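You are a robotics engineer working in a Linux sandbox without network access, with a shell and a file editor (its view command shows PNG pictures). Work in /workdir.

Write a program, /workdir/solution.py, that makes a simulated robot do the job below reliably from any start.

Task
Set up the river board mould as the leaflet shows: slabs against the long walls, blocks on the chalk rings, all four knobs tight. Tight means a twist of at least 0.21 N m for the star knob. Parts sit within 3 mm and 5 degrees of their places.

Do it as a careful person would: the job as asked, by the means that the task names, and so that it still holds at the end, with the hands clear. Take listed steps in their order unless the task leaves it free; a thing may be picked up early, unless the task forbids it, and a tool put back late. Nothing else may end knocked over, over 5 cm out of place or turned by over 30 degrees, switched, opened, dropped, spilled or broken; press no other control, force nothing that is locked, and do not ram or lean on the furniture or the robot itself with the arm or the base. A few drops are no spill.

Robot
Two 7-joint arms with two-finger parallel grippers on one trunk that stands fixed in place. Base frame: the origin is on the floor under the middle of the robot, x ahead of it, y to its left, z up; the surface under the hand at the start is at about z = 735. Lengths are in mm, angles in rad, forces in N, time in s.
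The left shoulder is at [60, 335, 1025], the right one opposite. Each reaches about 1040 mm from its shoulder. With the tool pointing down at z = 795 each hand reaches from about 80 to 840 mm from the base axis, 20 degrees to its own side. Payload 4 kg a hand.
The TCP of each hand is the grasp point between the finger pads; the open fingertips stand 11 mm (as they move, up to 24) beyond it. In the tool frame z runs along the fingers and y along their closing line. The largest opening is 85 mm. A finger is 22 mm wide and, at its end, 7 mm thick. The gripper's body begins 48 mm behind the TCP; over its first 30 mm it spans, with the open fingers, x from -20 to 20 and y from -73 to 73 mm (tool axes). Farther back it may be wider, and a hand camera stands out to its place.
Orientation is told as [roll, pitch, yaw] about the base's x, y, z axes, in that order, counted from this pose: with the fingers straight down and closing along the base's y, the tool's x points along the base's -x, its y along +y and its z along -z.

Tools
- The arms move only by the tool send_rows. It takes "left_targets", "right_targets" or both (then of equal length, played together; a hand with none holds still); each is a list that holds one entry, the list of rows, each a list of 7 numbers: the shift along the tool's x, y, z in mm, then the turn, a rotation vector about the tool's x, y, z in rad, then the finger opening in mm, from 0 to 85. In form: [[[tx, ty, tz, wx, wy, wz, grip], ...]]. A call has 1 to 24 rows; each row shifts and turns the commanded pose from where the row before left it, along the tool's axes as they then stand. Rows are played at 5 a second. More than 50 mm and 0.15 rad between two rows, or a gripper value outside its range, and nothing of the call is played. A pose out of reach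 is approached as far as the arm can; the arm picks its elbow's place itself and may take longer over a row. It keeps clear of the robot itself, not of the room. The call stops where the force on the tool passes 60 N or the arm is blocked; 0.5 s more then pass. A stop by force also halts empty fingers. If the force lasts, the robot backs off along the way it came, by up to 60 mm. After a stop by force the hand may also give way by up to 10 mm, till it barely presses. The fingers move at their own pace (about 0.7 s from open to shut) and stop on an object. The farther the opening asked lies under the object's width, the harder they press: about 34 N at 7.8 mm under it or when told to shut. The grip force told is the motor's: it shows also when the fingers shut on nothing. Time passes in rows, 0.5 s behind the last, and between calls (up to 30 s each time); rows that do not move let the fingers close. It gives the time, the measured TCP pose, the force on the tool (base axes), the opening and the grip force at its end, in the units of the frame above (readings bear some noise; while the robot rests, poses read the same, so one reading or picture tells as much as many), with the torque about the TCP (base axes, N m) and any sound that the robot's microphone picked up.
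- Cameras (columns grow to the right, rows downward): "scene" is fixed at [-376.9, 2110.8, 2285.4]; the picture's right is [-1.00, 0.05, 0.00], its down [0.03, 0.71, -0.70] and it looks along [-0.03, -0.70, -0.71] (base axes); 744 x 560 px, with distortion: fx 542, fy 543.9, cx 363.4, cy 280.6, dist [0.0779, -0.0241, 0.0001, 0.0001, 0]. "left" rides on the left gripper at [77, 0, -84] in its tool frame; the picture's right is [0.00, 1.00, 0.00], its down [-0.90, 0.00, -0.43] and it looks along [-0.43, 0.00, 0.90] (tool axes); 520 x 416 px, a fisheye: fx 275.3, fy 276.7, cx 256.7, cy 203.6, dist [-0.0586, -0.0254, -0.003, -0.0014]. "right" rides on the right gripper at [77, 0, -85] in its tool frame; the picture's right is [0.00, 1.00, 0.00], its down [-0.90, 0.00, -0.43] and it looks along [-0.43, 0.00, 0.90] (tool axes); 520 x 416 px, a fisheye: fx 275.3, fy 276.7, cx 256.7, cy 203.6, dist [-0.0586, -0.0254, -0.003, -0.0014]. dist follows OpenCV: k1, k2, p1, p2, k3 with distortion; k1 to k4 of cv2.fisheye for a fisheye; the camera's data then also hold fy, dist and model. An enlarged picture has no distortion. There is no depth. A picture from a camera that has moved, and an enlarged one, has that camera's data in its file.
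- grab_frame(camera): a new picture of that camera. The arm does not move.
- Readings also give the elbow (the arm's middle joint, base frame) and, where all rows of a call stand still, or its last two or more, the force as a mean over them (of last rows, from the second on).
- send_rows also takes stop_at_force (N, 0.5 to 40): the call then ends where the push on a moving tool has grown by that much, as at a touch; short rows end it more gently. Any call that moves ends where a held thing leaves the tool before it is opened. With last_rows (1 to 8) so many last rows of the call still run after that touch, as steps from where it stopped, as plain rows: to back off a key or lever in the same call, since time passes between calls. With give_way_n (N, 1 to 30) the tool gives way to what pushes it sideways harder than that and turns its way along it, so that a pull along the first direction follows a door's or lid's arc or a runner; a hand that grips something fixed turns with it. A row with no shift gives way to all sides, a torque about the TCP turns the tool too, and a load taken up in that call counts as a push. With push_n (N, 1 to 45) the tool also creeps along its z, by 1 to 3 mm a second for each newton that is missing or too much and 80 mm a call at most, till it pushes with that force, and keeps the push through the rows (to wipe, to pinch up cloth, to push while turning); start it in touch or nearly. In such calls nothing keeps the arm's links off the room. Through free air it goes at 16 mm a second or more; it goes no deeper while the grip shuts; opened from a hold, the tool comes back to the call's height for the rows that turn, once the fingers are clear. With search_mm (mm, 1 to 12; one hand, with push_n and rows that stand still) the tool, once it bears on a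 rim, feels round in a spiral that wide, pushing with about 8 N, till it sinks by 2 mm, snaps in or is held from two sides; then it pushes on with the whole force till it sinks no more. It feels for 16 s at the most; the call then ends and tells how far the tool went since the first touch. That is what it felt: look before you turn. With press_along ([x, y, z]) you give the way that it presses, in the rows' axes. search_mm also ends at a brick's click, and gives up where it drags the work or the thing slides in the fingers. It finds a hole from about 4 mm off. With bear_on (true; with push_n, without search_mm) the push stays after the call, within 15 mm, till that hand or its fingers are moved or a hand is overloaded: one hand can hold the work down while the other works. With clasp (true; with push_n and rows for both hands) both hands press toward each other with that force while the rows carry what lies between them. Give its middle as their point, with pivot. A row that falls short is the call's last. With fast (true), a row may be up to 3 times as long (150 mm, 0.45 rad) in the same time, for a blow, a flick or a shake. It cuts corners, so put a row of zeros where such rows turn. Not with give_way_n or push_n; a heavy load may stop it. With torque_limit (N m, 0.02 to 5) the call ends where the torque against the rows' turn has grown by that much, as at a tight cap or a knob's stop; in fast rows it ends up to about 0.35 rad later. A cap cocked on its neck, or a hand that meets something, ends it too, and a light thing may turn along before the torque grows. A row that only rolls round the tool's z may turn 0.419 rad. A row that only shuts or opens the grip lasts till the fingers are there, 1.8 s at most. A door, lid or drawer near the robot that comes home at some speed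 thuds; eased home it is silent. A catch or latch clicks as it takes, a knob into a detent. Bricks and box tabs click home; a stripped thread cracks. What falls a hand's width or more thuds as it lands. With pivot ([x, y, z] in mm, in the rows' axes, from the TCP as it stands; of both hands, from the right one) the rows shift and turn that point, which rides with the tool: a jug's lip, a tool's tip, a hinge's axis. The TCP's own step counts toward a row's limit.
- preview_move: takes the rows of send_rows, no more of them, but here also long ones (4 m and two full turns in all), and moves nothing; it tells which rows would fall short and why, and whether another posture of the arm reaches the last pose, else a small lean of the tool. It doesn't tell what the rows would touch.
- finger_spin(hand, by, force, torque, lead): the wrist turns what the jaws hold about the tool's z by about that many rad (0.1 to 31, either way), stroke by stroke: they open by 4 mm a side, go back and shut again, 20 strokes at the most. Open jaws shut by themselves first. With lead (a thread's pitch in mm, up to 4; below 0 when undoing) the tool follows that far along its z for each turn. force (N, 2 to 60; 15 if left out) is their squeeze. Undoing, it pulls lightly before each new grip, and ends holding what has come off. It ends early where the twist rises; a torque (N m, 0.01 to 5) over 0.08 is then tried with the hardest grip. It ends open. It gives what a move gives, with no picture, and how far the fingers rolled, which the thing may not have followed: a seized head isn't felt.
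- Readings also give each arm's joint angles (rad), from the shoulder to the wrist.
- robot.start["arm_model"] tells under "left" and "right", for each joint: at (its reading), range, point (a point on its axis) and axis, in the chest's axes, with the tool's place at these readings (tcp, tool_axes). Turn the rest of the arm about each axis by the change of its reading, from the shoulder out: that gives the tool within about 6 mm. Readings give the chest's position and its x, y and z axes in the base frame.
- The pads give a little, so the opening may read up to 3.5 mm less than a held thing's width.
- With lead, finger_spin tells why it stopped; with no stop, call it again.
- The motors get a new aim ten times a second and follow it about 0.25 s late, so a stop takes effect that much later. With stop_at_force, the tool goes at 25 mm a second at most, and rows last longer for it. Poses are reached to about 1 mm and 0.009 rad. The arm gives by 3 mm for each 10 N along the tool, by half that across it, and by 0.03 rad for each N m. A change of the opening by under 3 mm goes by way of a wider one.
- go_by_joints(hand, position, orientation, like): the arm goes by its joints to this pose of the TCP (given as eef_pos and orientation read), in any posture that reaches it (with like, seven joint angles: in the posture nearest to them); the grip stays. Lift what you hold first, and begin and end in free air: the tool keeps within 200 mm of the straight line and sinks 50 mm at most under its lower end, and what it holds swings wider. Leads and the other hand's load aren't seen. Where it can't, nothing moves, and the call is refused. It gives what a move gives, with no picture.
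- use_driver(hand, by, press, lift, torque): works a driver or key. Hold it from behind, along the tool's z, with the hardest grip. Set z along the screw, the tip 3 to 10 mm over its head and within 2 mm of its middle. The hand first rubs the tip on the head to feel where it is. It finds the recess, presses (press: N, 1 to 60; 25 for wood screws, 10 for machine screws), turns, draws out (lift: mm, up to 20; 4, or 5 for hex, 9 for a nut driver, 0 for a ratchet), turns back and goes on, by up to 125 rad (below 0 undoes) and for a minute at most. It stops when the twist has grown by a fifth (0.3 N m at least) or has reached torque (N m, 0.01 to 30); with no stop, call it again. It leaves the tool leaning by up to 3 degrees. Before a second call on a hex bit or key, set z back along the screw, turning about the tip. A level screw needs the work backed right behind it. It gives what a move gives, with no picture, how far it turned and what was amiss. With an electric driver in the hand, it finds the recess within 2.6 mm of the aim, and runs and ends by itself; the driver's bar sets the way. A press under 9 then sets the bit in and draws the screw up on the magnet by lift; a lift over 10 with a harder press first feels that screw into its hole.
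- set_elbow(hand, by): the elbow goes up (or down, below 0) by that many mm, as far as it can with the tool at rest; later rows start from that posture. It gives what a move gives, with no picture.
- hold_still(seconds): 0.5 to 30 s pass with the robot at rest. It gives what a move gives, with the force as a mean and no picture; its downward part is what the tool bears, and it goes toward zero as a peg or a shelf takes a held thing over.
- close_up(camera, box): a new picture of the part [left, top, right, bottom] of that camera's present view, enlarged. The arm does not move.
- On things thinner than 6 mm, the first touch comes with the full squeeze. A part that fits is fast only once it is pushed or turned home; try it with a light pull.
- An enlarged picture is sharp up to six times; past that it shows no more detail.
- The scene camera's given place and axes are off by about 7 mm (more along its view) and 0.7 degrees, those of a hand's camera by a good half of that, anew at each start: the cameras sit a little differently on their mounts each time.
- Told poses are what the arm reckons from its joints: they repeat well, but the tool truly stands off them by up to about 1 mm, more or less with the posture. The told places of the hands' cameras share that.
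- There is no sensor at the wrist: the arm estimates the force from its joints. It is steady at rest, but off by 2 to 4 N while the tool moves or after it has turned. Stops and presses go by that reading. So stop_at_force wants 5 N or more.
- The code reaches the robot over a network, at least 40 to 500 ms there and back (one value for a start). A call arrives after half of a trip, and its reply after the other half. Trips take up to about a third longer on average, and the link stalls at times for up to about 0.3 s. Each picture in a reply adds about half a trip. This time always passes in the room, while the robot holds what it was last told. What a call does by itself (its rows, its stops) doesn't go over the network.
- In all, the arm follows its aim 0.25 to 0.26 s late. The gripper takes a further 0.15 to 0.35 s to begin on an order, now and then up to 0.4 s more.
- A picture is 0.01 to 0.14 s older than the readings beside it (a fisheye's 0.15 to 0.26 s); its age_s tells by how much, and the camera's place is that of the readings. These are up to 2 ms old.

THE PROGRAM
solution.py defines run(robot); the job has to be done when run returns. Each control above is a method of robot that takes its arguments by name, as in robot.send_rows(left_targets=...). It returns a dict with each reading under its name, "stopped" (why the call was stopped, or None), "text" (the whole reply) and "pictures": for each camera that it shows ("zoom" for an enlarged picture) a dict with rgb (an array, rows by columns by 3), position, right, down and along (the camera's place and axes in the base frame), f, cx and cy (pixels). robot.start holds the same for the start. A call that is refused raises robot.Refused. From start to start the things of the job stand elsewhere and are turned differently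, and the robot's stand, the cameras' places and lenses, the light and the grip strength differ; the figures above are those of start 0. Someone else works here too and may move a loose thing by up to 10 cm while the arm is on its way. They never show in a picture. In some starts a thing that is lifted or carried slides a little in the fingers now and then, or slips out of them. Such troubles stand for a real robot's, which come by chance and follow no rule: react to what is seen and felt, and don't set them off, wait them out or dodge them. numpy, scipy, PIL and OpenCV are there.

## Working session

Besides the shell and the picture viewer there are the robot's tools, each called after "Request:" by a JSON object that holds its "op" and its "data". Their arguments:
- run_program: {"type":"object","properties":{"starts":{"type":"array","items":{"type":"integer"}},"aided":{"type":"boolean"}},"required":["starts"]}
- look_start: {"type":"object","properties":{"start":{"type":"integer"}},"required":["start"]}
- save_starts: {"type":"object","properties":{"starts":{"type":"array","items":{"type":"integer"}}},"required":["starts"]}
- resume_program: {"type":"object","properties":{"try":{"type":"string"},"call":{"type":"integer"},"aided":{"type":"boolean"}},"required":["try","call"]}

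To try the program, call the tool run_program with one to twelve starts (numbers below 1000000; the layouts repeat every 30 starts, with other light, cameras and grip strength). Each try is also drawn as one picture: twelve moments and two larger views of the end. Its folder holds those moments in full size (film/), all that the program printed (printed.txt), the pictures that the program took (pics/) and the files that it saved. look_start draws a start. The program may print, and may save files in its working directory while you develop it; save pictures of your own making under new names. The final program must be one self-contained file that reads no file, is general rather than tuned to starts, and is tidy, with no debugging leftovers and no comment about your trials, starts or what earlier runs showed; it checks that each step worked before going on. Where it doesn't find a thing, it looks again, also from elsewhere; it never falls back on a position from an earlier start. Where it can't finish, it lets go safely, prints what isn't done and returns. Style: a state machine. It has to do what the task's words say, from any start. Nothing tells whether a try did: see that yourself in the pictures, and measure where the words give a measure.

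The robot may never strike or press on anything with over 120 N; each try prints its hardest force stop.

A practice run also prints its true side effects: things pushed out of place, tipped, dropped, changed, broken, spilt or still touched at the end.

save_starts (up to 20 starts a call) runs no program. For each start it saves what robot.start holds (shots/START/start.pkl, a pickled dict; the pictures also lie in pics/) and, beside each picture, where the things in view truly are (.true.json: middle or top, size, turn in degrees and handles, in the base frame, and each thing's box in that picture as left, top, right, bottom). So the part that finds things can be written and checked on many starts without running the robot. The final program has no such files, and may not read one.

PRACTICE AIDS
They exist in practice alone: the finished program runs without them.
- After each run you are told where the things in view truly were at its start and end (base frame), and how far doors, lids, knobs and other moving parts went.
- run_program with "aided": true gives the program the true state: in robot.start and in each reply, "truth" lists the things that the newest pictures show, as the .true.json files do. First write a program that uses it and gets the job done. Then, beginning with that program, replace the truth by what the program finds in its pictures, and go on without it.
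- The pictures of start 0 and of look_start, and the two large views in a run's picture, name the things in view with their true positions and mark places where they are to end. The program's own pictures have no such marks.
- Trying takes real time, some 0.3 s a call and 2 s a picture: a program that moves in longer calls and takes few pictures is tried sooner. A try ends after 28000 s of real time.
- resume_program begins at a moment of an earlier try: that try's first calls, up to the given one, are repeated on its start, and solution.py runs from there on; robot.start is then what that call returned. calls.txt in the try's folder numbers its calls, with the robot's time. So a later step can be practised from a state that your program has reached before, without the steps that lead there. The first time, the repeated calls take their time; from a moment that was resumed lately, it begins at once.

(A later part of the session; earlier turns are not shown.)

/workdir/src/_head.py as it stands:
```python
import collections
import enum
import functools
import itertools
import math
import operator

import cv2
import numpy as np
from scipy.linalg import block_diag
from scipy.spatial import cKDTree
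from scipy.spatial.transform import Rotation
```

```bash
cd /workdir && cat src/a_geom.py src/b_view.py src/f_arm.py
```

```text
# ---------------------------------------------------------------- rigid frames

EX, EY, EZ = np.eye(3)
TOOL_DOWN = np.diag([-1.0, 1.0, -1.0])
LATTICE = np.array(list(itertools.product(np.linspace(-1, 1, 5), repeat=3)))


def turn(vector):
    """Rotation matrix of a rotation vector."""
    return Rotation.from_rotvec(np.array(vector, float)).as_matrix()


def turn_of(rot):
    return Rotation.from_matrix(rot).as_rotvec()


def about(axis, degrees):
    return turn(np.asarray(axis) * math.radians(degrees))


def frame(place=(0, 0, 0), rot=None):
    pose = np.eye(4)
    pose[:3, 3] = place
    if rot is not None:
        pose[:3, :3] = rot
    return pose


def inverse(pose):
    return frame(-pose[:3, :3].T @ pose[:3, 3], pose[:3, :3].T)


def carry(pose, points):
    return np.asarray(points, float) @ pose[:3, :3].T + pose[:3, 3]


def shifted(pose, by):
    return frame(pose[:3, 3] + by, pose[:3, :3])


def unit(vectors):
    vectors = np.asarray(vectors, float)
    return vectors / (np.linalg.norm(vectors, axis=-1, keepdims=True) + 1e-12)


def size(vector):
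    return float(np.linalg.norm(vector))


def angle_between(a, b):
    return math.degrees(math.acos(np.clip(unit(a) @ unit(b), -1, 1)))


def apart(a, b):
    """The distance and the angle in degrees between two poses."""
    return size(a[:3, 3] - b[:3, 3]), math.degrees(size(turn_of(a[:3, :3].T @ b[:3, :3])))


def part_way(a, b, share):
    return frame(a[:3, 3] + share * (b[:3, 3] - a[:3, 3]), turn(share * turn_of(b[:3, :3] @ a[:3, :3].T)) @ a[:3, :3])


def heading(vector):
    return math.degrees(math.atan2(vector[1], vector[0]))


def wrapped(degrees, period=360.0):
    return (degrees + period / 2) % period - period / 2


def swing(a, b):
    """The least rotation that takes direction a to direction b."""
    return turn(unit(np.cross(a, b)) * math.radians(angle_between(a, b)))


def pointing_down(place, yaw):
    return frame(place, about(EZ, yaw) @ TOOL_DOWN)


def box_between(low, high, pose=None):
    """An oriented box: its pose and its half sizes."""
    low, high = np.minimum(low, high).astype(float), np.maximum(low, high).astype(float)
    middle = frame((low + high) / 2)
    return (middle if pose is None else pose @ middle), (high - low) / 2


def placed(boxes, pose):
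    return [(pose @ middle, half) for middle, half in boxes]


def hidden_by(boxes, eye, points, margin=0.0):
    """Which of the points lie behind one of the boxes, seen from the eye."""
    hidden = np.zeros(len(points), bool)
    for middle, half in boxes:
        start = (eye - middle[:3, 3]) @ middle[:3, :3]
        way = (points - eye) @ middle[:3, :3] + 1e-9
        a, b = (-half - margin - start) / way, (half + margin - start) / way
        enter, leave = np.minimum(a, b).max(1), np.maximum(a, b).min(1)
        hidden |= (enter < leave) & (leave > 0) & (enter < 1 - 3.0 / np.linalg.norm(way, axis=1))
    return hidden


def ramp(values, low, high):
    return np.clip((values - low) / (high - low), 0, 1)


# ---------------------------------------------------------------- pictures

class View:
    """One picture of a hand camera, with the state of that hand when it was taken."""

    def __init__(self, picture, arm):
        self.arm, self.lens = arm, {k: v for k, v in picture.items() if k != "rgb"}
        self.rgb = cv2.GaussianBlur(np.asarray(picture["rgb"], np.float32), (0, 0), 0.6)
        self.tool = told_camera(picture) @ inverse(arm.told_mount)
        self.gap = arm.gap
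        self.clear = self.clear_pixels()

    @property
    def camera(self):
        return self.tool @ self.arm.mount

    @property
    def eye(self):
        return self.camera[:3, 3]

    def tint(self):
        """Red over green and blue over green as logarithms, and the brightness, all free of the camera's cast."""
        rgb = self.rgb / self.arm.white / np.percentile(self.rgb.mean(2)[self.clear > 0], 75) + 0.04
        return np.float32([np.log(rgb[..., 0] / rgb[..., 1]), np.log(rgb[..., 2] / rgb[..., 1]), rgb.mean(2)])

    def clear_pixels(self):
        """1 where the picture shows the room, 0 on its border and on the gripper."""
        v, u = np.indices(self.rgb.shape[:2])
        clear = np.zeros(u.shape, np.uint8)
        clear[4:-4, 4:-4] = 1
        if self.lens.get("model") == "fisheye":
            clear[np.hypot(u - self.lens["cx"], v - self.lens["cy"]) > 0.92 * self.lens["f"]] = 0
        for middle, half in gripper_boxes(self.gap)[:-1]:
            corners = carry(inverse(self.arm.mount) @ middle, LATTICE * (half + 1.5))
            for y in (-0.75, -0.25, 0.25, 0.75):
                pixels = project(self.lens, corners[(np.abs(LATTICE[:, 1] - y) < 0.3) & (corners[:, 2] > 5)])
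                cv2.fillConvexPoly(clear, cv2.convexHull(np.round(pixels).astype(np.int32)), 0)
        return clear.astype(np.float32)

    def beside(self, clouds):
        """0 where the picture shows one of these convex clouds of points, else 1."""
        mask = np.ones(self.clear.shape, np.float32)
        for cloud in clouds:
            cv2.fillConvexPoly(mask, cv2.convexHull(np.round(self.pixels(cloud)).astype(np.int32)), 0)
        return cv2.erode(mask, np.ones((3, 3), np.uint8))

    def pixels(self, points):
        return project(self.lens, carry(inverse(self.camera), points))

    def shows(self, pixels):
        return self.sample(pixels, self.clear) > 0.99

    def sample(self, pixels, image=None):
        flat = np.asarray(pixels, np.float32).reshape(-1, 2)
        count = len(flat)
        flat = np.resize(flat, (count // 1024 + 1, 1024, 2))
        image = self.rgb if image is None else image
        values = cv2.remap(image, flat, None, cv2.INTER_LINEAR, borderMode=cv2.BORDER_REPLICATE)
        return values.reshape(-1, *image.shape[2:])[:count].reshape(*pixels.shape[:-1], *image.shape[2:])


def told_camera(picture):
    u, _, v = np.linalg.svd(np.array([picture["right"], picture["down"], picture["along"]]).T)
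    return frame(picture["position"], u @ v)


def project(lens, points):
    """Pixel indices of points given in the camera's own frame."""
    x, y, z = points[..., 0], points[..., 1], points[..., 2]
    if lens.get("model") == "fisheye":
        radius = np.hypot(x, y) + 1e-9
        angle = np.minimum(np.arctan2(radius, z), 1.3)
        k, square = lens["dist"], angle * angle
        scale = angle * (1 + square * (k[0] + square * (k[1] + square * (k[2] + square * k[3])))) / radius
    else:
        scale = 1 / np.maximum(z, 1e-3)
    return np.stack([lens["cx"] - 0.5 + lens["f"] * x * scale,
                     lens["cy"] - 0.5 + lens.get("fy", lens["f"]) * y * scale], -1)


# ---------------------------------------------------------------- the arms

UPPER_ARM, FOREARM, HAND_LENGTH = 421.0, 314.0, 309.5
TOUCH = 10.0


class Setback(Exception):
    """A step did not go as planned."""


class Arm:
    """One arm with its gripper and camera. It keeps both the measured pose (tool) and the commanded one (aim)."""

    def __init__(self, robot, side):
        self.robot, self.side, self.sign = robot, side, 1 if side == "left" else -1
        self.shoulder = np.array([60.0, 330.0 * self.sign, 1025.0])
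        self.read(robot.start)
        self.aim, self.goal, self.opening = self.tool, self.tool, min(85.0, self.gap)
        picture = robot.start["pictures"][side]
        self.lens = {k: v for k, v in picture.items() if k != "rgb"}
        self.mount = self.told_mount = inverse(self.tool) @ told_camera(picture)
        self.white, self.strength, self.failures, self.other = np.ones(3), 34.0, [], None

    def read(self, reply):
        rot = Rotation.from_euler("xyz", reply[self.side + "_orientation"]).as_matrix()
        self.tool = frame(reply[self.side + "_eef_pos"], rot @ TOOL_DOWN)
        self.gap = reply[self.side + "_finger_gap"]
        self.squeeze = reply[self.side + "_grasp_force"]
        self.elbow = np.array(reply[self.side + "_elbow"])
        self.joints = reply[self.side + "_joint angles"]
        self.stopped, self.report = reply.get("stopped"), reply.get("text", "")

    def to_wrist(self, pose):
        return pose[:3, 3] - HAND_LENGTH * pose[:3, 2] - self.shoulder

    def strain(self, pose):
        """How near the joints come to their ends at a pose, with the elbow up: 0 at ease, infinite out of reach."""
        x, y, z = self.to_wrist(pose)
        span = math.hypot(x, y, z)
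        if not 255 < span < 731 or min(pose[1, 3] * self.sign, (y + self.shoulder[1]) * self.sign) < -240:
            return math.inf
        rise = math.asin(z / span)
        upper = rise + math.acos((span ** 2 + UPPER_ARM ** 2 - FOREARM ** 2) / (2 * span * UPPER_ARM))
        lower = rise - math.acos((span ** 2 + FOREARM ** 2 - UPPER_ARM ** 2) / (2 * span * FOREARM))
        ahead, left = np.array([[x, y, 0], [-y, x, 0]]) / math.hypot(x, y)
        forearm = math.cos(lower) * ahead + math.sin(lower) * EZ
        along = forearm @ pose[:3, :3]
        folded = (math.sin(lower) * ahead - math.cos(lower) * EZ) @ pose[:3, 2]
        roll = abs(math.atan2(along[1], along[0]))
        bend = math.acos(min(along[2], 1.0)) + max(0.0, span - 700) / 150
        margins = ((731 - span) / 30, (span - 255) / 30, (x - 120) / 50, (1.53 - upper) / 0.2, (folded - 0.15) / 0.25,
                   (1.95 - bend) / 0.25, (2.88 - roll) / 0.7)
        return math.inf if min(margins) < 0 else sum(2 * max(0, 1 - margin) ** 2 for margin in margins)

    def reluctance(self, pose):
        """The strain at a pose, and more for each time that a step has failed at a pose like it."""
        return self.strain(pose) + sum(2 * (np.abs(pose - other)[:2] < (0.2, 0.2, 0.2, 15)).all() for other in self.failures)

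    def rows_along(self, poses, openings):
        steps = [inverse(a) @ b for a, b in zip([self.aim] + poses, poses)]
        return [[*np.round(step[:3, 3], 4).tolist(), *np.round(turn_of(step[:3, :3]), 6).tolist(), float(opening)]
                for step, opening in zip(steps, openings)]

    def play(self, poses, openings=None, **options):
        """Run through the poses, a row each. False if the arm was stopped on the way."""
        openings = openings or [self.opening] * len(poses)
        for first in range(0, len(poses), 24):
            batch, grips = poses[first:first + 24], openings[first:first + 24]
            self.read(self.robot.send_rows(**{self.side + "_targets": [self.rows_along(batch, grips)]}, **options))
            self.goal, self.opening = poses[-1], grips[-1]
            if "out of reach" in self.report:
                self.aim = self.tool
                raise Setback("a pose was out of reach")
            if "push_n" in options or "now the measured one" in self.report:
                self.aim = self.tool
            else:
                self.aim = nearest_on([self.aim] + batch, self.tool) if self.stopped else batch[-1]
            if self.stopped:
                return False
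        return True

    def unwound(self, pose, near=None):
        """A pose as a yaw and a lean; the yaw is counted on the turn that the wrist allows, or near a given one."""
        yaw = heading(-swing(pose[:3, 2], -EZ) @ pose[:3, 0])
        near = self.middle_yaw(pose) if near is None else near
        return near + wrapped(yaw - near), turn_of((about(EZ, yaw) @ TOOL_DOWN).T @ pose[:3, :3])

    def middle_yaw(self, pose):
        return heading(self.to_wrist(pose)) + 180.0 * self.sign

    def path(self, goals, step):
        """Poses along straight lines through the goals, eased at each of them."""
        poses = [self.aim]
        yaw_a, lean_a = self.unwound(self.aim, self.middle_yaw(self.aim) - self.sign * math.degrees(self.joints[6]))
        for goal in goals:
            start, (yaw_b, lean_b) = poses[-1][:3, 3], self.unwound(goal, yaw_a)
            if abs(yaw_b - yaw_a) > 10:
                yaw_b = self.unwound(goal)[0]
            swept = math.radians(abs(yaw_b - yaw_a)) + size(lean_b - lean_a)
            count = int(max(size(goal[:3, 3] - start) / step, swept / 0.146)) + 1
            speeds = np.r_[0.5, np.ones(count - 1), 0.5] if count > 1 or step > 20 else np.ones(1)
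            poses += [frame(start + u * (goal[:3, 3] - start),
                            about(EZ, yaw_a + u * (yaw_b - yaw_a)) @ TOOL_DOWN @ turn(lean_a + u * (lean_b - lean_a)))
                      for u in np.cumsum(np.r_[speeds, [0] * (goal is not goals[-1])]) / speeds.sum()]
            yaw_a, lean_a = yaw_b, lean_b
        return poses[1:]

    def move(self, *goals, step=46.0, rest=0, **options):
        poses = self.path(goals, step)
        return self.play(poses + poses[-1:] * rest, **options)

    def go(self, *goals, **options):
        """A move through free air, which nothing should stop. The readings then take the drift out of the aim."""
        if not self.move(*goals, **options):
            raise Setback("the arm was stopped on its way")
        self.aim = part_way(self.aim, self.tool, 1.0 if apart(self.aim, self.tool)[0] > 2.0 else 0.4)

    def settle(self, goal):
        """Go to a pose nearby, and once more if the readings show the hand off it by more than its usual play."""
        self.go(goal, step=12)
        distance, angle = apart(self.tool, goal)
        if distance > 1.0 or angle > 0.5:
            self.go(goal, step=12)

    def sink(self, bottom, *stages):
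        """Go down on the line through a pose, in stages of (height above it, step), until a touch. True if none came."""
        heights = [self.aim[2, 3] - bottom[2, 3]]
        for height, step in stages:
            heights += list(np.linspace(heights[-1], height, max(0, math.ceil((heights[-1] - height) / step)) + 1)[1:])
        return self.play([shifted(bottom, height * EZ) for height in heights[1:]], stop_at_force=TOUCH)

    def wriggle(self, bottom, high, low, radius=1.4):
        """Go down between two heights above a pose in small circles, so that a held part finds its guides."""
        angles = np.arange(21) * np.pi / 4
        offsets = np.c_[radius * np.cos(angles), radius * np.sin(angles), np.linspace(high, low, len(angles))]
        return self.play([shifted(bottom, offset) for offset in [*offsets, low * EZ]], stop_at_force=TOUCH + 4)

    def press(self, poses, force, **options):
        """Run through the poses while pressing straight down."""
        return self.play(poses, push_n=force, press_along=(-self.aim[2, :3]).round(4).tolist(), **options)

    def grip(self, opening, rest=0):
        self.opening = float(np.clip(opening, 0, 85))
        return self.play([self.aim] * (1 + rest))

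    def back_out(self):
        """Draw the hand up and inward if it has come to the end of its reach."""
        if "out of reach" in self.report:
            easy = pointing_down([450, 150 * self.sign, 1050], self.unwound(self.aim)[0])
            self.move(part_way(self.aim, easy, 0.3), step=5, stop_at_force=2 * TOUCH)

    def unfold(self, place):
        """Swing the arm to a place by its joints if it stands with its shoulder turned backward."""
        if abs(self.joints[0]) > 1.7 or self.joints[1] < 0:
            roll = self.sign * math.pi / 2
            self.read(self.robot.go_by_joints(hand=self.side, position=place, orientation=[0, 0, roll],
                                              like=[0, 0.3, 0, 1.6, 0, 1.2, roll]))
            self.aim = self.tool

    def raise_elbow(self):
        """Bring the elbow back on top if it has drifted to a side."""
        sideways = unit(np.cross(EZ, self.to_wrist(self.tool)))
        if abs((self.elbow - self.shoulder) @ sideways) > 140:
            self.read(self.robot.set_elbow(hand=self.side, by=200))
            self.aim = self.tool

    def look(self, at=None, radius=None):
        """A new picture, enlarged round a place where that shows it better."""
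        if at is not None:
            point = carry(inverse(self.tool @ self.mount), at)
            middle, half = project(self.lens, point), max(44.0, self.lens["f"] * math.atan2(radius, size(point)))
            low, high = np.maximum(middle - half, 0), np.minimum(middle + half, (520, 416))
            if half < 150 and (high - low).min() > half:
                reply = self.robot.close_up(camera=self.side, box=[int(v) for v in (*low, *high)])
                return View(reply["pictures"]["zoom"], self)
        return View(self.robot.grab_frame(camera=self.side)["pictures"][self.side], self)


def nearest_on(poses, tool):
    """The pose on a path that comes nearest to the tool's."""
    poses_near = []
    for a, b in zip(poses, poses[1:]):
        way, gone = (np.r_[to[:3, 3] - a[:3, 3], 100 * turn_of(to[:3, :3] @ a[:3, :3].T)] for to in (b, tool))
        share = np.clip(gone @ way / (way @ way + 1e-9), 0, 1)
        poses_near.append((size(gone - share * way), part_way(a, b, share)))
    return min(poses_near, key=lambda entry: entry[0])[1]
```

```bash
cd /workdir && cat src/c_edges.py dev.py trace.py
```

```text
# ---------------------------------------------------------------- edge models and their fit

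SHARP, ROUND = 0, 1
EDGE_REDUNDANCY = 8.0


def edge_rows(points, tangents, face_a, face_b, outward, kind=SHARP, sign=0, weight=1.0):
    """Edge samples as rows. Sign is +1 where the picture is brighter outside; the last column is the edge's radius."""
    columns = [np.broadcast_to(c, points.shape) for c in (points, tangents, face_a, face_b, outward)]
    return np.hstack(columns + [np.tile([kind, sign, weight, 1.0], (len(points), 1))])


def along_outline(outline, step):
    """Points, tangents and outward normals along an anticlockwise polygon."""
    corners = np.c_[outline, np.zeros(len(outline))]
    sides = np.roll(corners, -1, 0) - corners
    lengths = np.linalg.norm(sides, axis=1)
    counts = np.ceil(lengths / step).astype(int)
    which = np.repeat(np.arange(len(sides)), counts)
    share = np.concatenate([(np.arange(n) + 0.5) / n for n in counts])
    tangents = unit(sides[which])
    return corners[which] + sides[which] * share[:, None], tangents, np.cross(tangents, EZ)


def rim(outline, z, up, step=5.0, sign=0, weight=1.0):
    """The edge between a level face, looking up or down, and the sides under its outline."""
    points, tangents, normals = along_outline(outline, step)
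    return edge_rows(points + z * EZ, tangents, up * EZ, normals, normals + up * EZ, SHARP, sign, weight)


def mark(outline, z, up, sign=0, step=5.0, weight=1.0):
    """The outline of a hole or of a printed patch in a level face."""
    points, tangents, normals = along_outline(outline, step)
    return edge_rows(points + z * EZ, tangents, up * EZ, up * EZ, normals, SHARP, sign, weight)


def uprights(outline, low, high, step=5.0, sign=0, weight=1.0):
    """The upright edges of a prism; those of a rounded side only show as its contour."""
    corners = np.c_[outline, np.zeros(len(outline))]
    after = np.cross(unit(np.roll(corners, -1, 0) - corners), EZ)
    count = max(2, round((high - low) / step))
    heights = (low + (high - low) * (np.arange(count) + 0.5) / count)[:, None] * EZ
    return np.vstack([edge_rows(corner + heights, EZ, a, b, a + b, SHARP if a @ b < 0.5 else ROUND, sign, weight)
                      for corner, a, b in zip(corners, np.roll(after, 1, 0), after) if np.cross(a, b)[2] > 0])


def prism(outline, low, high, step=5.0):
    return np.vstack([rim(outline, high, 1, step), rim(outline, low, -1, step), uprights(outline, low, high, step)])


def surface_points(outline, low, high, step=1.2):
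    """Points that cover a prism."""
    border = along_outline(outline, step)[0]
    grid = np.mgrid[border[:, 0].min():border[:, 0].max():step, border[:, 1].min():border[:, 1].max():step]
    face = [[*p, 0] for p in grid.reshape(2, -1).T if cv2.pointPolygonTest(np.float32(outline), tuple(p), False) > 0]
    heights = np.linspace(low, high, math.ceil((high - low) / step) + 1)
    return np.vstack([border + z * EZ for z in heights] + [face + z * EZ for z in (low, high)])


def circle(radius, x=0.0, y=0.0, count=36):
    angles = np.arange(count) * 2 * np.pi / count
    return np.c_[x + radius * np.cos(angles), y + radius * np.sin(angles)]


def rectangle(x0, x1, y0, y1):
    return np.array([[x0, y0], [x1, y0], [x1, y1], [x0, y1]], float)


def visible_edges(view, edges, pose, blockers=()):
    """The edge samples that a view shows: their rows, places, tangents and search directions."""
    eye = (view.eye - pose[:3, 3]) @ pose[:3, :3]
    rays = unit(eye - edges[:, :3])
    a, b = (rays * edges[:, 6:9]).sum(1), (rays * edges[:, 9:12]).sum(1)
    edges = edges[np.where(edges[:, 15] == ROUND, a * b <= 0, np.maximum(a, b) > 0.12)]
    points = carry(pose, edges[:, :3])
    keep = view.shows(view.pixels(points))
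    keep[keep] = ~hidden_by(blockers, view.eye, points[keep])
    edges, points = edges[keep], points[keep]
    tangents = edges[:, 3:6] @ pose[:3, :3].T
    across = unit(np.cross(tangents, points - view.eye))
    across *= np.where((across * (edges[:, 12:15] @ pose[:3, :3].T)).sum(1) < 0, -1, 1)[:, None]
    return edges, points - across * rounding(edges, eye, across @ pose[:3, :3])[:, None], tangents, across


def rounding(edges, eye, across):
    """How far inward each edge shows because it is slightly rounded, as a contour or between two faces in view."""
    a, b = edges[:, 6:9], edges[:, 9:12]
    corner = ((a + b) * across).sum(1)
    contour = ((eye - edges[:, :3]) * a).sum(1) * ((eye - edges[:, :3]) * b).sum(1) < 0
    return edges[:, 18] * ((a * b).sum(1) < 0.5) * np.where(contour, corner - 1, 0.29 * corner)


def find_edges(view, edges, pose, reach, blockers=()):
    """Search across each visible edge sample. Gives places, directions, offsets, strengths and noise in mm."""
    edges, points, tangents, across = visible_edges(view, edges, pose, blockers)
    if not len(points):
        return points, across, np.zeros(0), np.zeros(0), np.zeros(0), edges
    pixels = view.pixels(points)
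    per_mm = view.pixels(points + across) - pixels
    scale = np.linalg.norm(per_mm, axis=1)
    lengthwise = unit(view.pixels(points + tangents) - pixels)
    reach = np.maximum(reach * scale, 1.6)
    half = min(60, math.ceil(reach.max() / 0.6))
    step = reach / half
    offsets = step[:, None] * np.arange(-half - 1, half + 2)
    line = pixels[:, None] + offsets[..., None] * unit(per_mm)[:, None]
    colours = sum(view.sample(line + side * lengthwise[:, None]) for side in (-1.2, 0, 1.2)) / 3
    slope = np.gradient(np.log(colours + 25), axis=1) / step[:, None, None]
    sign = edges[:, 16:17]
    response = np.linalg.norm(slope, axis=2) * ((sign == 0) | (sign * slope.sum(2) > 0))
    inner = response[:, 1:-1]
    peaks = (inner >= response[:, :-2]) & (inner > response[:, 2:])
    merit = peaks * np.sqrt(inner) * np.exp(-0.7 * (offsets[:, 1:-1] / reach[:, None]) ** 2)
    rows, best = np.arange(len(points)), merit.argmax(1) + 1
    strength = np.clip((response[rows, best] - 0.012) / 0.04, 0, 1) * (merit.max(1) > 0)
    found = offsets[rows, best] + step * crest_near(np.linalg.norm(np.gradient(colours, axis=1), axis=2), best)
    return points, across, found / scale, strength, np.hypot(0.45 / scale, 0.12), edges


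def crest_near(profiles, index):
    """How far from an index, to a fraction, each profile has its nearest crest."""
    rows = np.arange(len(profiles))
    around = np.clip(index[:, None] + np.arange(-1, 2), 1, profiles.shape[1] - 2)
    top = around[rows, profiles[rows[:, None], around].argmax(1)]
    before, peak, after = (profiles[rows, top + k] for k in (-1, 0, 1))
    return top - index + np.clip(0.5 * (before - after) / np.minimum(before - 2 * peak + after, -1e-9), -0.7, 0.7)


def twist_rows(points, directions, centre):
    """How far each point moves along its direction for a small shift and turn about the centre."""
    return np.hstack([directions, np.cross(points - centre, directions)])


def robust_step(rows, offsets, weights, noise, spread, prior, pull):
    """Least squares with outliers weighted down, against a prior (information matrix, wanted step)."""
    step = np.zeros(rows.shape[1])
    for tolerance in (spread, spread / 2, spread / 3, spread / 4):
        misfit = (offsets - rows @ step) / np.maximum(noise, tolerance)
        weighted = rows.T * (weights / noise ** 2 / (1 + misfit ** 2) ** 2)
        step = np.linalg.solve(weighted @ rows + prior, weighted @ offsets + prior @ pull)
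    return step


def stiffness(shift, tilt, axes=np.eye(3)):
    """A prior from the play in mm and degrees along and about the given axes."""
    play = np.r_[np.broadcast_to(shift, 3), np.radians(np.broadcast_to(tilt, 3))]
    both = np.kron(np.eye(2), axes)
    return both @ np.diag(EDGE_REDUNDANCY / play ** 2) @ both.T


def level_play(shift, turned=None):
    """The prior for something that lies level and may have shifted and turned by so many mm and degrees."""
    return stiffness([shift, shift, 0.02], [0.02, 0.02, turned or shift / 2])


def fit_pose(edges, pose, views, reaches, prior, blockers=()):
    """Move a model onto its edges in the views. Gives the pose and the share of its edges that were found."""
    anchor = pose
    if not views:
        return pose, 0.0
    for reach in reaches:
        found = [find_edges(view, edges, pose, reach, blockers) for view in views]
        points, across, offsets, strength, noise, rows = (np.concatenate(part) for part in zip(*found))
        if len(points) < 8:
            return pose, 0.0
        pull = np.r_[anchor[:3, 3] - pose[:3, 3], turn_of(anchor[:3, :3] @ pose[:3, :3].T)]
        terms = twist_rows(points, across, pose[:3, 3])
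        step = robust_step(terms, offsets, strength * rows[:, 17], noise, reach, prior, pull)
        pose = frame(pose[:3, 3] + step[:3], turn(step[3:]) @ pose[:3, :3])
    return pose, share_found(offsets - terms @ step, strength, noise, rows)


def edges_as_seen(edges, pose, view, blockers):
    """The edges that a view shows of a model at a known pose, each moved to where it shows."""
    _, across, offsets, strength, _, rows = find_edges(view, edges, pose, 1.5, blockers)
    rows[:, :3] += across * offsets[:, None] @ pose[:3, :3]
    return rows[strength > 0.5]


def fit_mount(arm, edges, pose, views, reaches):
    """Fit the camera's place on the hand together with the pose of a level model that all the views show."""
    prior = block_diag(stiffness(5.0, 0.5), stiffness([20, 20, 0.05], [0.02, 0.02, 5]))
    for reach in reaches:
        terms, found = [], []
        for view in views:
            points, across, *rest = find_edges(view, edges, pose, reach)
            on_hand = -twist_rows(points, across, view.eye) @ np.kron(np.eye(2), view.camera[:3, :3])
            terms.append(np.hstack([on_hand, twist_rows(points, across, pose[:3, 3])]))
            found.append(rest)
        offsets, strength, noise, rows = (np.concatenate(part) for part in zip(*found))
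        back = inverse(arm.mount) @ arm.told_mount
        pull = np.r_[back[:3, 3], turn_of(back[:3, :3]), 0, 0, PLATE_Z - pose[2, 3], turn_of(swing(pose[:3, 2], EZ))]
        step = robust_step(np.vstack(terms), offsets, strength * rows[:, 17], np.hypot(noise, 0.25), reach, prior, pull)
        arm.mount = arm.mount @ frame(step[:3], turn(step[3:6]))
        pose = frame(pose[:3, 3] + step[6:9], turn(step[9:]) @ pose[:3, :3])
    return pose, share_found(offsets - np.vstack(terms) @ step, strength, noise, rows)


def share_found(misfit, strength, noise, rows):
    close = np.exp(-0.5 * (misfit / (0.25 + 1.3 * noise)) ** 2)
    return float((close * strength) @ rows[:, 17] / rows[:, 17].sum())


import pickle,glob,sys,types,json
_src=''.join(open(f).read() for f in ['/workdir/src/_head.py']+sorted(glob.glob('/workdir/src/[a-z]*.py')))
exec(compile(_src,'solution','exec'),globals())
from sheet import sheet
np.set_printoptions(precision=2,suppress=True,linewidth=200)
def load(run):
    L=pickle.load(open(run+'/log.pkl','rb'));arms={};V=[]
    for l in L:
        if l['hand'] not in arms:
            tm=l.get('told_mount')
            if tm is None: tm=inverse(frame(*l['pose']))@told_camera(l['cam'])
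            arms[l['hand']]=types.SimpleNamespace(told_mount=tm,mount=tm.copy(),side=l['hand'])
        a=arms[l['hand']];a.gap=l['gap'];v=View(l['cam'],a);v.tag=l['tag'];v.log=l;V.append(v)
    return V,arms
def draw(view,items,k=2,blockers=()):
    im=cv2.resize(np.array(view.log['cam']['rgb']),None,fx=k,fy=k,interpolation=cv2.INTER_CUBIC)
    for e,p in items:
        _,X,_,_=visible_edges(view,e,p,blockers)
        for u in (view.pixels(X)+.5)*k-.5: cv2.circle(im,tuple(np.round(u*8).astype(int).tolist()),8,(0,255,255),-1,cv2.LINE_AA,3)
    return im
def plane(view,T,u0,u1,v0,v1,res,step=10):
    U,W=np.meshgrid(np.arange(u0,u1,res),np.arange(v1,v0,-res))
    im=view.sample(view.pixels(carry(T,np.stack([U,W,0*U],-1)))).clip(0,255)
    im=(255*(im/255)**.7).astype(np.uint8).copy()
    for v in np.arange(np.ceil(v0/step)*step,v1,step):
        cv2.putText(im,str(int(v)),(0,int((v1-v)/res)),0,.35,(255,0,255),1)
        for u in np.arange(np.ceil(u0/step)*step,u1,step): cv2.circle(im,(int(round((u-u0)/res)),int(round((v1-v)/res))),1,(0,255,255),-1)
    for u in np.arange(np.ceil(u0/step)*step,u1,step): cv2.putText(im,str(int(u)),(int((u-u0)/res)-8,10),0,.35,(255,0,255),1)
    return im
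def pz(p): return f"{p[:3,3]} yaw {heading(p[:3,0]):.2f} up {p[:3,2]*100}"
if 'gripper_boxes' not in globals():
    def gripper_boxes(gap): return [box_between([-12,s*gap/2,-30],[12,s*(gap/2+9),24]) for s in(1,-1)]+[box_between([-20,s*gap/2,-80],[20,s*75,-12]) for s in(1,-1)]+[box_between([-38,-40,-150],[38,40,-60])]
def load_start(s):
    d=pickle.load(open(f'/workdir/shots/{s}/start.pkl','rb'));V=[]
    for h in ('left','right'):
        tool=frame(d[h+'_eef_pos'],Rotation.from_euler('xyz',d[h+'_orientation']).as_matrix()@TOOL_DOWN)
        tm=inverse(tool)@told_camera(d['pictures'][h]);a=types.SimpleNamespace(told_mount=tm,mount=tm.copy(),side=h,gap=d[h+'_finger_gap'])
        v=View(d['pictures'][h],a);v.log=dict(cam=d['pictures'][h]);V.append(v)
    return V
def truth(s):
    th={}
    for c in ('scene','left','right'):
        for t in json.load(open(f'/workdir/shots/{s%30}/pics/000_{c}.true.json'))['things']: th[(t['name'],tuple(t['centre']))]=t
    return [th[k] for k in sorted(th)]
def records(run):
    out=[]
    with open(f'/workdir/runs/{run}/log.pks','rb') as f:
        while True:
            try: out.append(pickle.load(f))
            except Exception: return out
def loadv(run,told=False):
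    arms={};V=[]
    for l in records(run):
        if l['kind']!='view': continue
        a=arms.setdefault(l['hand'],types.SimpleNamespace(told_mount=l['told_mount'],side=l['hand']))
        a.mount=l['told_mount'].copy() if told else l['mount'];a.gap=l['gap'];v=View(l['cam'],a);v.tag=l['tag'];v.log=l;v.number=len(V);V.append(v)
    return V,arms
def lab(im,t): return cv2.putText(np.ascontiguousarray(np.clip(im,0,255).astype(np.uint8)),str(t),(5,22),0,.7,(255,0,255),2)
exec(open('/workdir/restore.py').read())


# ---- development tracing
import pickle, time, io, sys, os
np.set_printoptions(precision=2, suppress=True, linewidth=220)
_OUT = open('out.txt', 'w'); _LOG = open('log.pks', 'wb'); _N = [0, 0]; _T = [0.0]
def say(*a): _print(*a, file=_OUT, flush=True)
_print = print
def print(*a): say('!!', *a); _print(('%.0f ' % _T[0]) + ' '.join(map(str, a))[:110])
def pz(p): return 'None' if p is None else f"{p[:3,3]} yaw {heading(p[:3,0]):.1f} up {p[:3,2]*100}"
def dump(kind, **kw): pickle.dump(dict(kind=kind, call=_N[0], **kw), _LOG); _LOG.flush()
def _who():
    f = sys._getframe(2); n = []
    while f and len(n) < 2:
        if f.f_code.co_name not in ('play', '_play', 'move', 'wait', '_read', 'read', '_vinit', 'look', '<listcomp>', 'step', '_step', 'run'): n.append(f.f_code.co_name)
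        f = f.f_back
    return '<'.join(n)
_read0 = Arm.read
def _read(s, r):
    _read0(s, r); h = s.side; _T[0] = r['time']
    extra = [l for l in r.get('text', '').split('\n') if l and not l.startswith(('time', 'left_', 'right_', 'chest', 'left joints', 'right joints'))]
    say(' #%d' % _N[0], r['time'], _who(), h[0], r[h+'_eef_pos'], r[h+'_orientation'], 'F', r[h+'_force'], 'M', r[h+'_moment'], 'gap', r[h+'_finger_gap'], r[h+'_grasp_force'], 'q', np.array(r[h+'_joint angles']), ' | '.join(extra)[:330] if _N[0] else '')
Arm.read = _read
_play0 = Arm.play
def _play(s, poses, *a, **k):
    r = _play0(s, poses, *a, **k)
    if len(poses): say('     err', s.tool[:3, 3] - poses[-1][:3, 3], np.degrees(turn_of(s.tool[:3, :3] @ poses[-1][:3, :3].T)), len(poses))
    return r
Arm.play = _play
_vinit0 = View.__init__
def _vinit(s, picture, arm):
    _vinit0(s, picture, arm); s.number = _N[1]; _N[1] += 1
    dump('view', cam=picture, hand=arm.side, gap=arm.gap, told_mount=arm.told_mount, mount=arm.mount, white=arm.white, tag=_who(), number=s.number)
    say(' view', s.number, _who(), arm.side[0], picture.get('model', 'zoom'))
View.__init__ = _vinit
class _Robot:
    def __init__(s, r): s.r = r; s.start = r.start; s.Refused = r.Refused
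    def __getattr__(s, n):
        def f(**kw):
            _N[0] += 1
            return getattr(s.r, n)(**kw)
        return f
class _P(pickle.Pickler):
    def persistent_id(s, o):
        if isinstance(o, Kind): return ('kind', o.name)
        if isinstance(o, Slot): return ('slot', o.name)
        if isinstance(o, _Robot): return ('robot',)
        if isinstance(o, View): return ('view', o.number, o.arm.side)
        if isinstance(o, type) and o.__name__ in globals() and globals()[o.__name__] is o and o.__name__ != 'Rotation': return ('class', o.__name__)
        if type(o) in (Plan, Drop, Drag): return ('nt', type(o).__name__, o._asdict())
    def reducer_override(s, o):
        if type(o) in (Job, Arm, Bench, Part, Hold, Strokes, Screwing): return (object.__new__, (type(o),), o.__dict__)
        return NotImplemented
_step0 = Job.step
def _step(s, state):
    b = io.BytesIO(); _P(b).dump(s); dump('job', state=state.name, job=b.getvalue(), views=_N[1], time=_T[0])
    t = time.process_time(); say('==', state.name, '#%d' % _N[0], 't %.0f' % _T[0])
    new = _step0(s, state); p = s.part
    if state.name in ('CALIBRATE', 'SURVEY', 'SEARCH', 'FIND_MOULD') and s.bench:
        say('   plate', pz(s.bench.plate))
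        for q in s.bench.loose(): say('   part', q.kind.name, pz(q.pose), '%.2f' % q.rating)
    elif state.name in ('CHOOSE', 'APPROACH') and s.plan:
        P = s.plan; say('   plan', P.part.kind.name, pz(P.part.pose), 'r%.2f' % P.part.rating, P.arm.side, 'cost %.1f' % P.cost, 'hold', P.hold.pose[:3, 3], 'lean', P.hold.lean, 'roll', P.hold.roll, 'open %.0f/%.0f/%.0f' % (P.hold.width, P.opening, P.drop.opening), P.drop.slot and P.drop.slot.name)
    elif p and s.bench: say('   ', p.kind.name, pz(inverse(s.bench.plate) @ p.pose), 'r%.2f' % p.rating, p.slot and p.slot.name, '| plate', pz(s.bench.plate)[:38], p.screwing and 'turned %.0f h %.1f' % (p.screwing.turned, p.screwing.height) or '')
    if state.name == 'INSPECT':
        for q in s.bench.parts: say('   seen', q.kind.name, (inverse(s.bench.plate) @ q.pose)[:3, 3], q.slot and q.slot.name)
    say('   cpu %.1f' % (time.process_time() - t))
    return new
Job.step = _step
_fh0 = Bench.fit_held
def _fh(s, part, tool, views):
    a = part.pose; r = _fh0(s, part, tool, views)
    try: return r
    finally: say('   held', 'SLID' if r else '', 'shift', (part.pose[:3, 3] - a[:3, 3]) @ tool[:3, :3], 'turn', np.degrees(turn_of(part.pose[:3, :3] @ a[:3, :3].T)) @ tool[:3, :3], 'r%.2f' % part.rating)
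Bench.fit_held = _fh
exec(open('/workdir/restore.py').read()) if 'RESUME' in globals() else None
_run0 = run
def run(robot):
    t = time.time()
    try:
        if 'RESUME' in globals():
            job, state, rec = restore(*RESUME, _Robot(robot)); _N[:] = rec['call'], rec['views']
            for v in job.views: dump('view', **{k: x for k, x in v.log.items() if k not in ('kind', 'call')})
            state = State[globals().get('START', state.name)]
            while state is not State.DONE and state.name not in globals().get('STOP_AT', ()) and job.setbacks < globals().get('MAXS', 99): state = job.step(state)
        else: _run0(_Robot(robot))
    except BaseException:
        import traceback; say(traceback.format_exc()); _print(traceback.format_exc()[-300:])
    _print('real %.0f cpu %.0f calls %d pics %d' % (time.time() - t, time.process_time(), _N[0], _N[1]))
```

```bash
cd /workdir && grep -n "def locate" -A32 src_024/g_bench.py; grep -n "def tipped_starts\|def tumbled_starts" -A14 src_024/e_find.py; cat t32.py; cat restore.py; ls runs | tail -50
```

```text
206:    def locate(self, kind, guess, views, *without):
207-        """Fit a part near a guess: lying flat, unless it fits clearly better leaning or tipped over."""
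208-        blockers = self.blockers(*without) + [box_between([*BOARD_OUTLINE[0], -20], [*BOARD_OUTLINE[2], -1], self.board)]
209-        foot = np.r_[guess[:2, 3], self.floors(guess[None, :3, 3], *without)]
210-        level = frame(foot + kind.height / 2 * EZ, about(EZ, heading(guess[:3, 0])))
211-        flat = best_fit(kind, upright_starts(kind, level), views, blockers, level_play(8, 10))
212-        starts = upright_starts(kind, guess) + (tipped_starts(kind, foot) if kind.round and flat[1] < 0.55 else [])
213-        free = best_fit(kind, starts, views, blockers, stiffness([8, 8, 3], 10))
214-        slightly = angle_between(free[0][:3, 2], EZ) < (30 if kind.round else 3.5) and abs(free[0][2, 3] - level[2, 3]) < 7
215-        lies_flat = flat[1] > free[1] - (0.25 if slightly else 0.1) and self.is_free(kind, flat[0], *without)
216-        pose, rating = flat if lies_flat else free
217-        return grooves_sorted(kind, pose, views), rating
218-
219-    def find(self, kind, chart):
220-        """Add the parts of a kind that are missing, as far as the chart's views show them."""
221-        places = []
222-        for guess in guesses(kind, chart):
223-            if self.is_free(kind, guess, sunk=10) and all(size(guess[:2, 3] - other[:2, 3]) > 14 for other in places):
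224-                places.append(guess)
225-        found = [self.locate(kind, guess, best_views(chart.views, guess[:3, 3], 4)) for guess in places[:self.missing(kind) + 5]]
226-        for pose, rating in sorted(found, key=lambda fit: -fit[1]):
227-            if self.missing(kind) and rating > 0.4 and self.is_free(kind, pose, sunk=8):
228-                self.parts.append(Part(kind, pose, rating))
229-
230-    def missing(self, kind):
231-        """How many more parts of a kind to look for. Shadows can pass for knobs, so doubtful ones don't count."""
232-        return KIT[kind] - sum(part.kind is kind and (kind is not KNOB or part.rating > 0.52) for part in self.parts)
233-
234-
235-def level_play(shift, turned=None):
236-    """The prior for something that lies level and may have shifted and turned by so many mm and degrees."""
237-    return stiffness([shift, shift, 0.02], [0.02, 0.02, turned or shift / 2])
238-
185:def tipped_starts(kind, place):
186-    """Poses of a round part that lies on its rim."""
187-    return [frame(place + 15 * EZ, about(EZ, yaw) @ about(EY, tilt) @ about(EZ, spin))
188-            for yaw in range(0, 360, 30) for tilt in (90, 55) for spin in ((0, 30) if kind is KNOB else (0,))]
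189-
190-
191-def regions(chart, image, least_area):
192-    """The enclosing rectangles (pose, length, width) of the large connected regions of an image, largest first."""
193-    mask = cv2.morphologyEx(np.uint8(image > 0.4), cv2.MORPH_OPEN, np.ones((3, 3), np.uint8))
194-    outlines = cv2.findContours(mask, cv2.RETR_EXTERNAL, cv2.CHAIN_APPROX_NONE)[0]
195-    found = []
196-    for outline in sorted(outlines, key=cv2.contourArea, reverse=True):
197-        if cv2.contourArea(outline) * chart.cell ** 2 > least_area:
198-            middle, sides, yaw = cv2.minAreaRect(np.float32(chart.xy[outline[:, 0, 1], outline[:, 0, 0]]))
199-            found.append((frame([*middle, 0], about(EZ, yaw)), *sides))
from t30 import *
import os
def park(a): a.tool=a.aim=pointing_down([480,470*a.sign,1000],90*a.sign)
def bench_of(r,call=None):
    R=records(r);call=call or [l['call'] for l in R if l['kind']=='job'][-1];job,_,_=restore(r,call,R=R);B=job.bench;f=f'pics/b2_{r}.pkl'
    if not os.path.exists(f): stock(B,job.views);pickle.dump([(q.kind.name,q.pose,q.rating) for q in B.loose()],open(f,'wb'))
    B.parts=B.seated()+[Part([k for k in KIT if k.name==n][0],x,r) for n,x,r in pickle.load(open(f,'rb'))];[park(a) for a in job.arms]
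    return B,job.arms
def show(P): 
    return 'None' if not P else f"{P.part.kind.name} t{P.part.tilt:.0f} {P.arm.side[0]} c{P.cost:.1f} lean{P.hold.lean} off{P.hold.offset:.0f} sp{(P.opening-P.hold.width)/2:.0f} picktilt {angle_between(P.tool[:3,2],-EZ):.0f}"+(f" taking off{P.drop.taking.offset:.0f} lean{P.drop.taking.lean} c{P.drop.cost:.1f} z{P.drop.tool[:3,2]}" if P.drop.taking else f" -> {P.drop.tool[:3,3].round()} z{P.drop.tool[:3,2]} c{P.drop.cost:.1f}")
if __name__=='__main__':
  for r in sys.argv[1:]:
    B,arms=bench_of(r)
    for p in B.loose():
        if p.tilt>10:
            t0=time.time();P=plan_next(B,arms,[p]);print(r[4:],p.kind.name,show(P),'%.0fs'%(time.time()-t0))
            if not P: print('     clear',show(plan_away(B,arms,B.hemming(p))))
import pickle, io, types
def records(run):
    out = []
    with open(f'/workdir/runs/{run}/log.pks', 'rb') as f:
        while True:
            try: out.append(pickle.load(f))
            except Exception: return out
def rebuild(l, arm):
    v = object.__new__(View); gap, mount = arm.gap, arm.mount; arm.gap = l['gap']
    globals().get('_vinit0', View.__init__)(v, l['cam'], arm); arm.gap = gap; v.number = l['number']; v.log = l
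    return v
def restore(run, call, robot=None, state=None, R=None):
    R = R or records(run); rec = [l for l in R if l['kind'] == 'job' and l['call'] == call and state in (None, l['state'])][0]
    class U(pickle.Unpickler):
        def persistent_load(s, p):
            if p[0] == 'kind': return [k for k in KIT if k.name == p[1]][0]
            if p[0] == 'slot': return [k for k in LEAFLET if k.name == p[1]][0]
            if p[0] == 'robot': return robot
            if p[0] == 'class': return globals()[p[1]]
            if p[0] == 'nt': return globals()[p[1]](**{k: p[2].get(k) for k in globals()[p[1]]._fields})
            return p
    job = U(io.BytesIO(rec['job'])).load(); V = {l['number']: l for l in R if l['kind'] == 'view'}
    arms = {a.side: a for a in job.arms}
    job.views = [rebuild(V[p[1]], arms[p[2]]) for p in job.views]
    for a in job.arms: a.__dict__.setdefault('joints',[0,.3,0,0,0,0,a.__dict__.get('roll')])
    job.arms[0].other,job.arms[1].other=job.arms[::-1]
    if job.plan: job.plan.hold.__dict__.setdefault('roll',0)
    for a in job.arms: a.__dict__.setdefault('failures',[]); a.__dict__.setdefault('goal',a.aim)
    if job.plan: job.plan.hold.__dict__.setdefault('offset',0); job.plan.hold.__dict__.setdefault('tilt',0)
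    for k in ('inspected','dragging'): job.__dict__.setdefault(k, None)
    if robot is None: job.view_no = lambda n: rebuild(V[n], arms[V[n]['hand']])
    return job, State[rec['state']], rec
010_start8
010_start9
011_start4
012_start5
013_start5
014_start5
015_start0
015_start5
016_start0
016_start1
016_start13
016_start5
017_start0
017_start1
017_start13
017_start5
018_start0
019_start0
020_start0
021_start120
021_start121
021_start122
021_start123
021_start124
021_start125
021_start126
021_start127
021_start128
021_start129
021_start130
021_start131
022_start121
023_start123
024_start132
024_start133
024_start134
024_start135
024_start136
024_start137
024_start138
024_start139
024_start140
024_start141
024_start142
024_start143
025_start15
025_start16
025_start6
026_start15
fake
```

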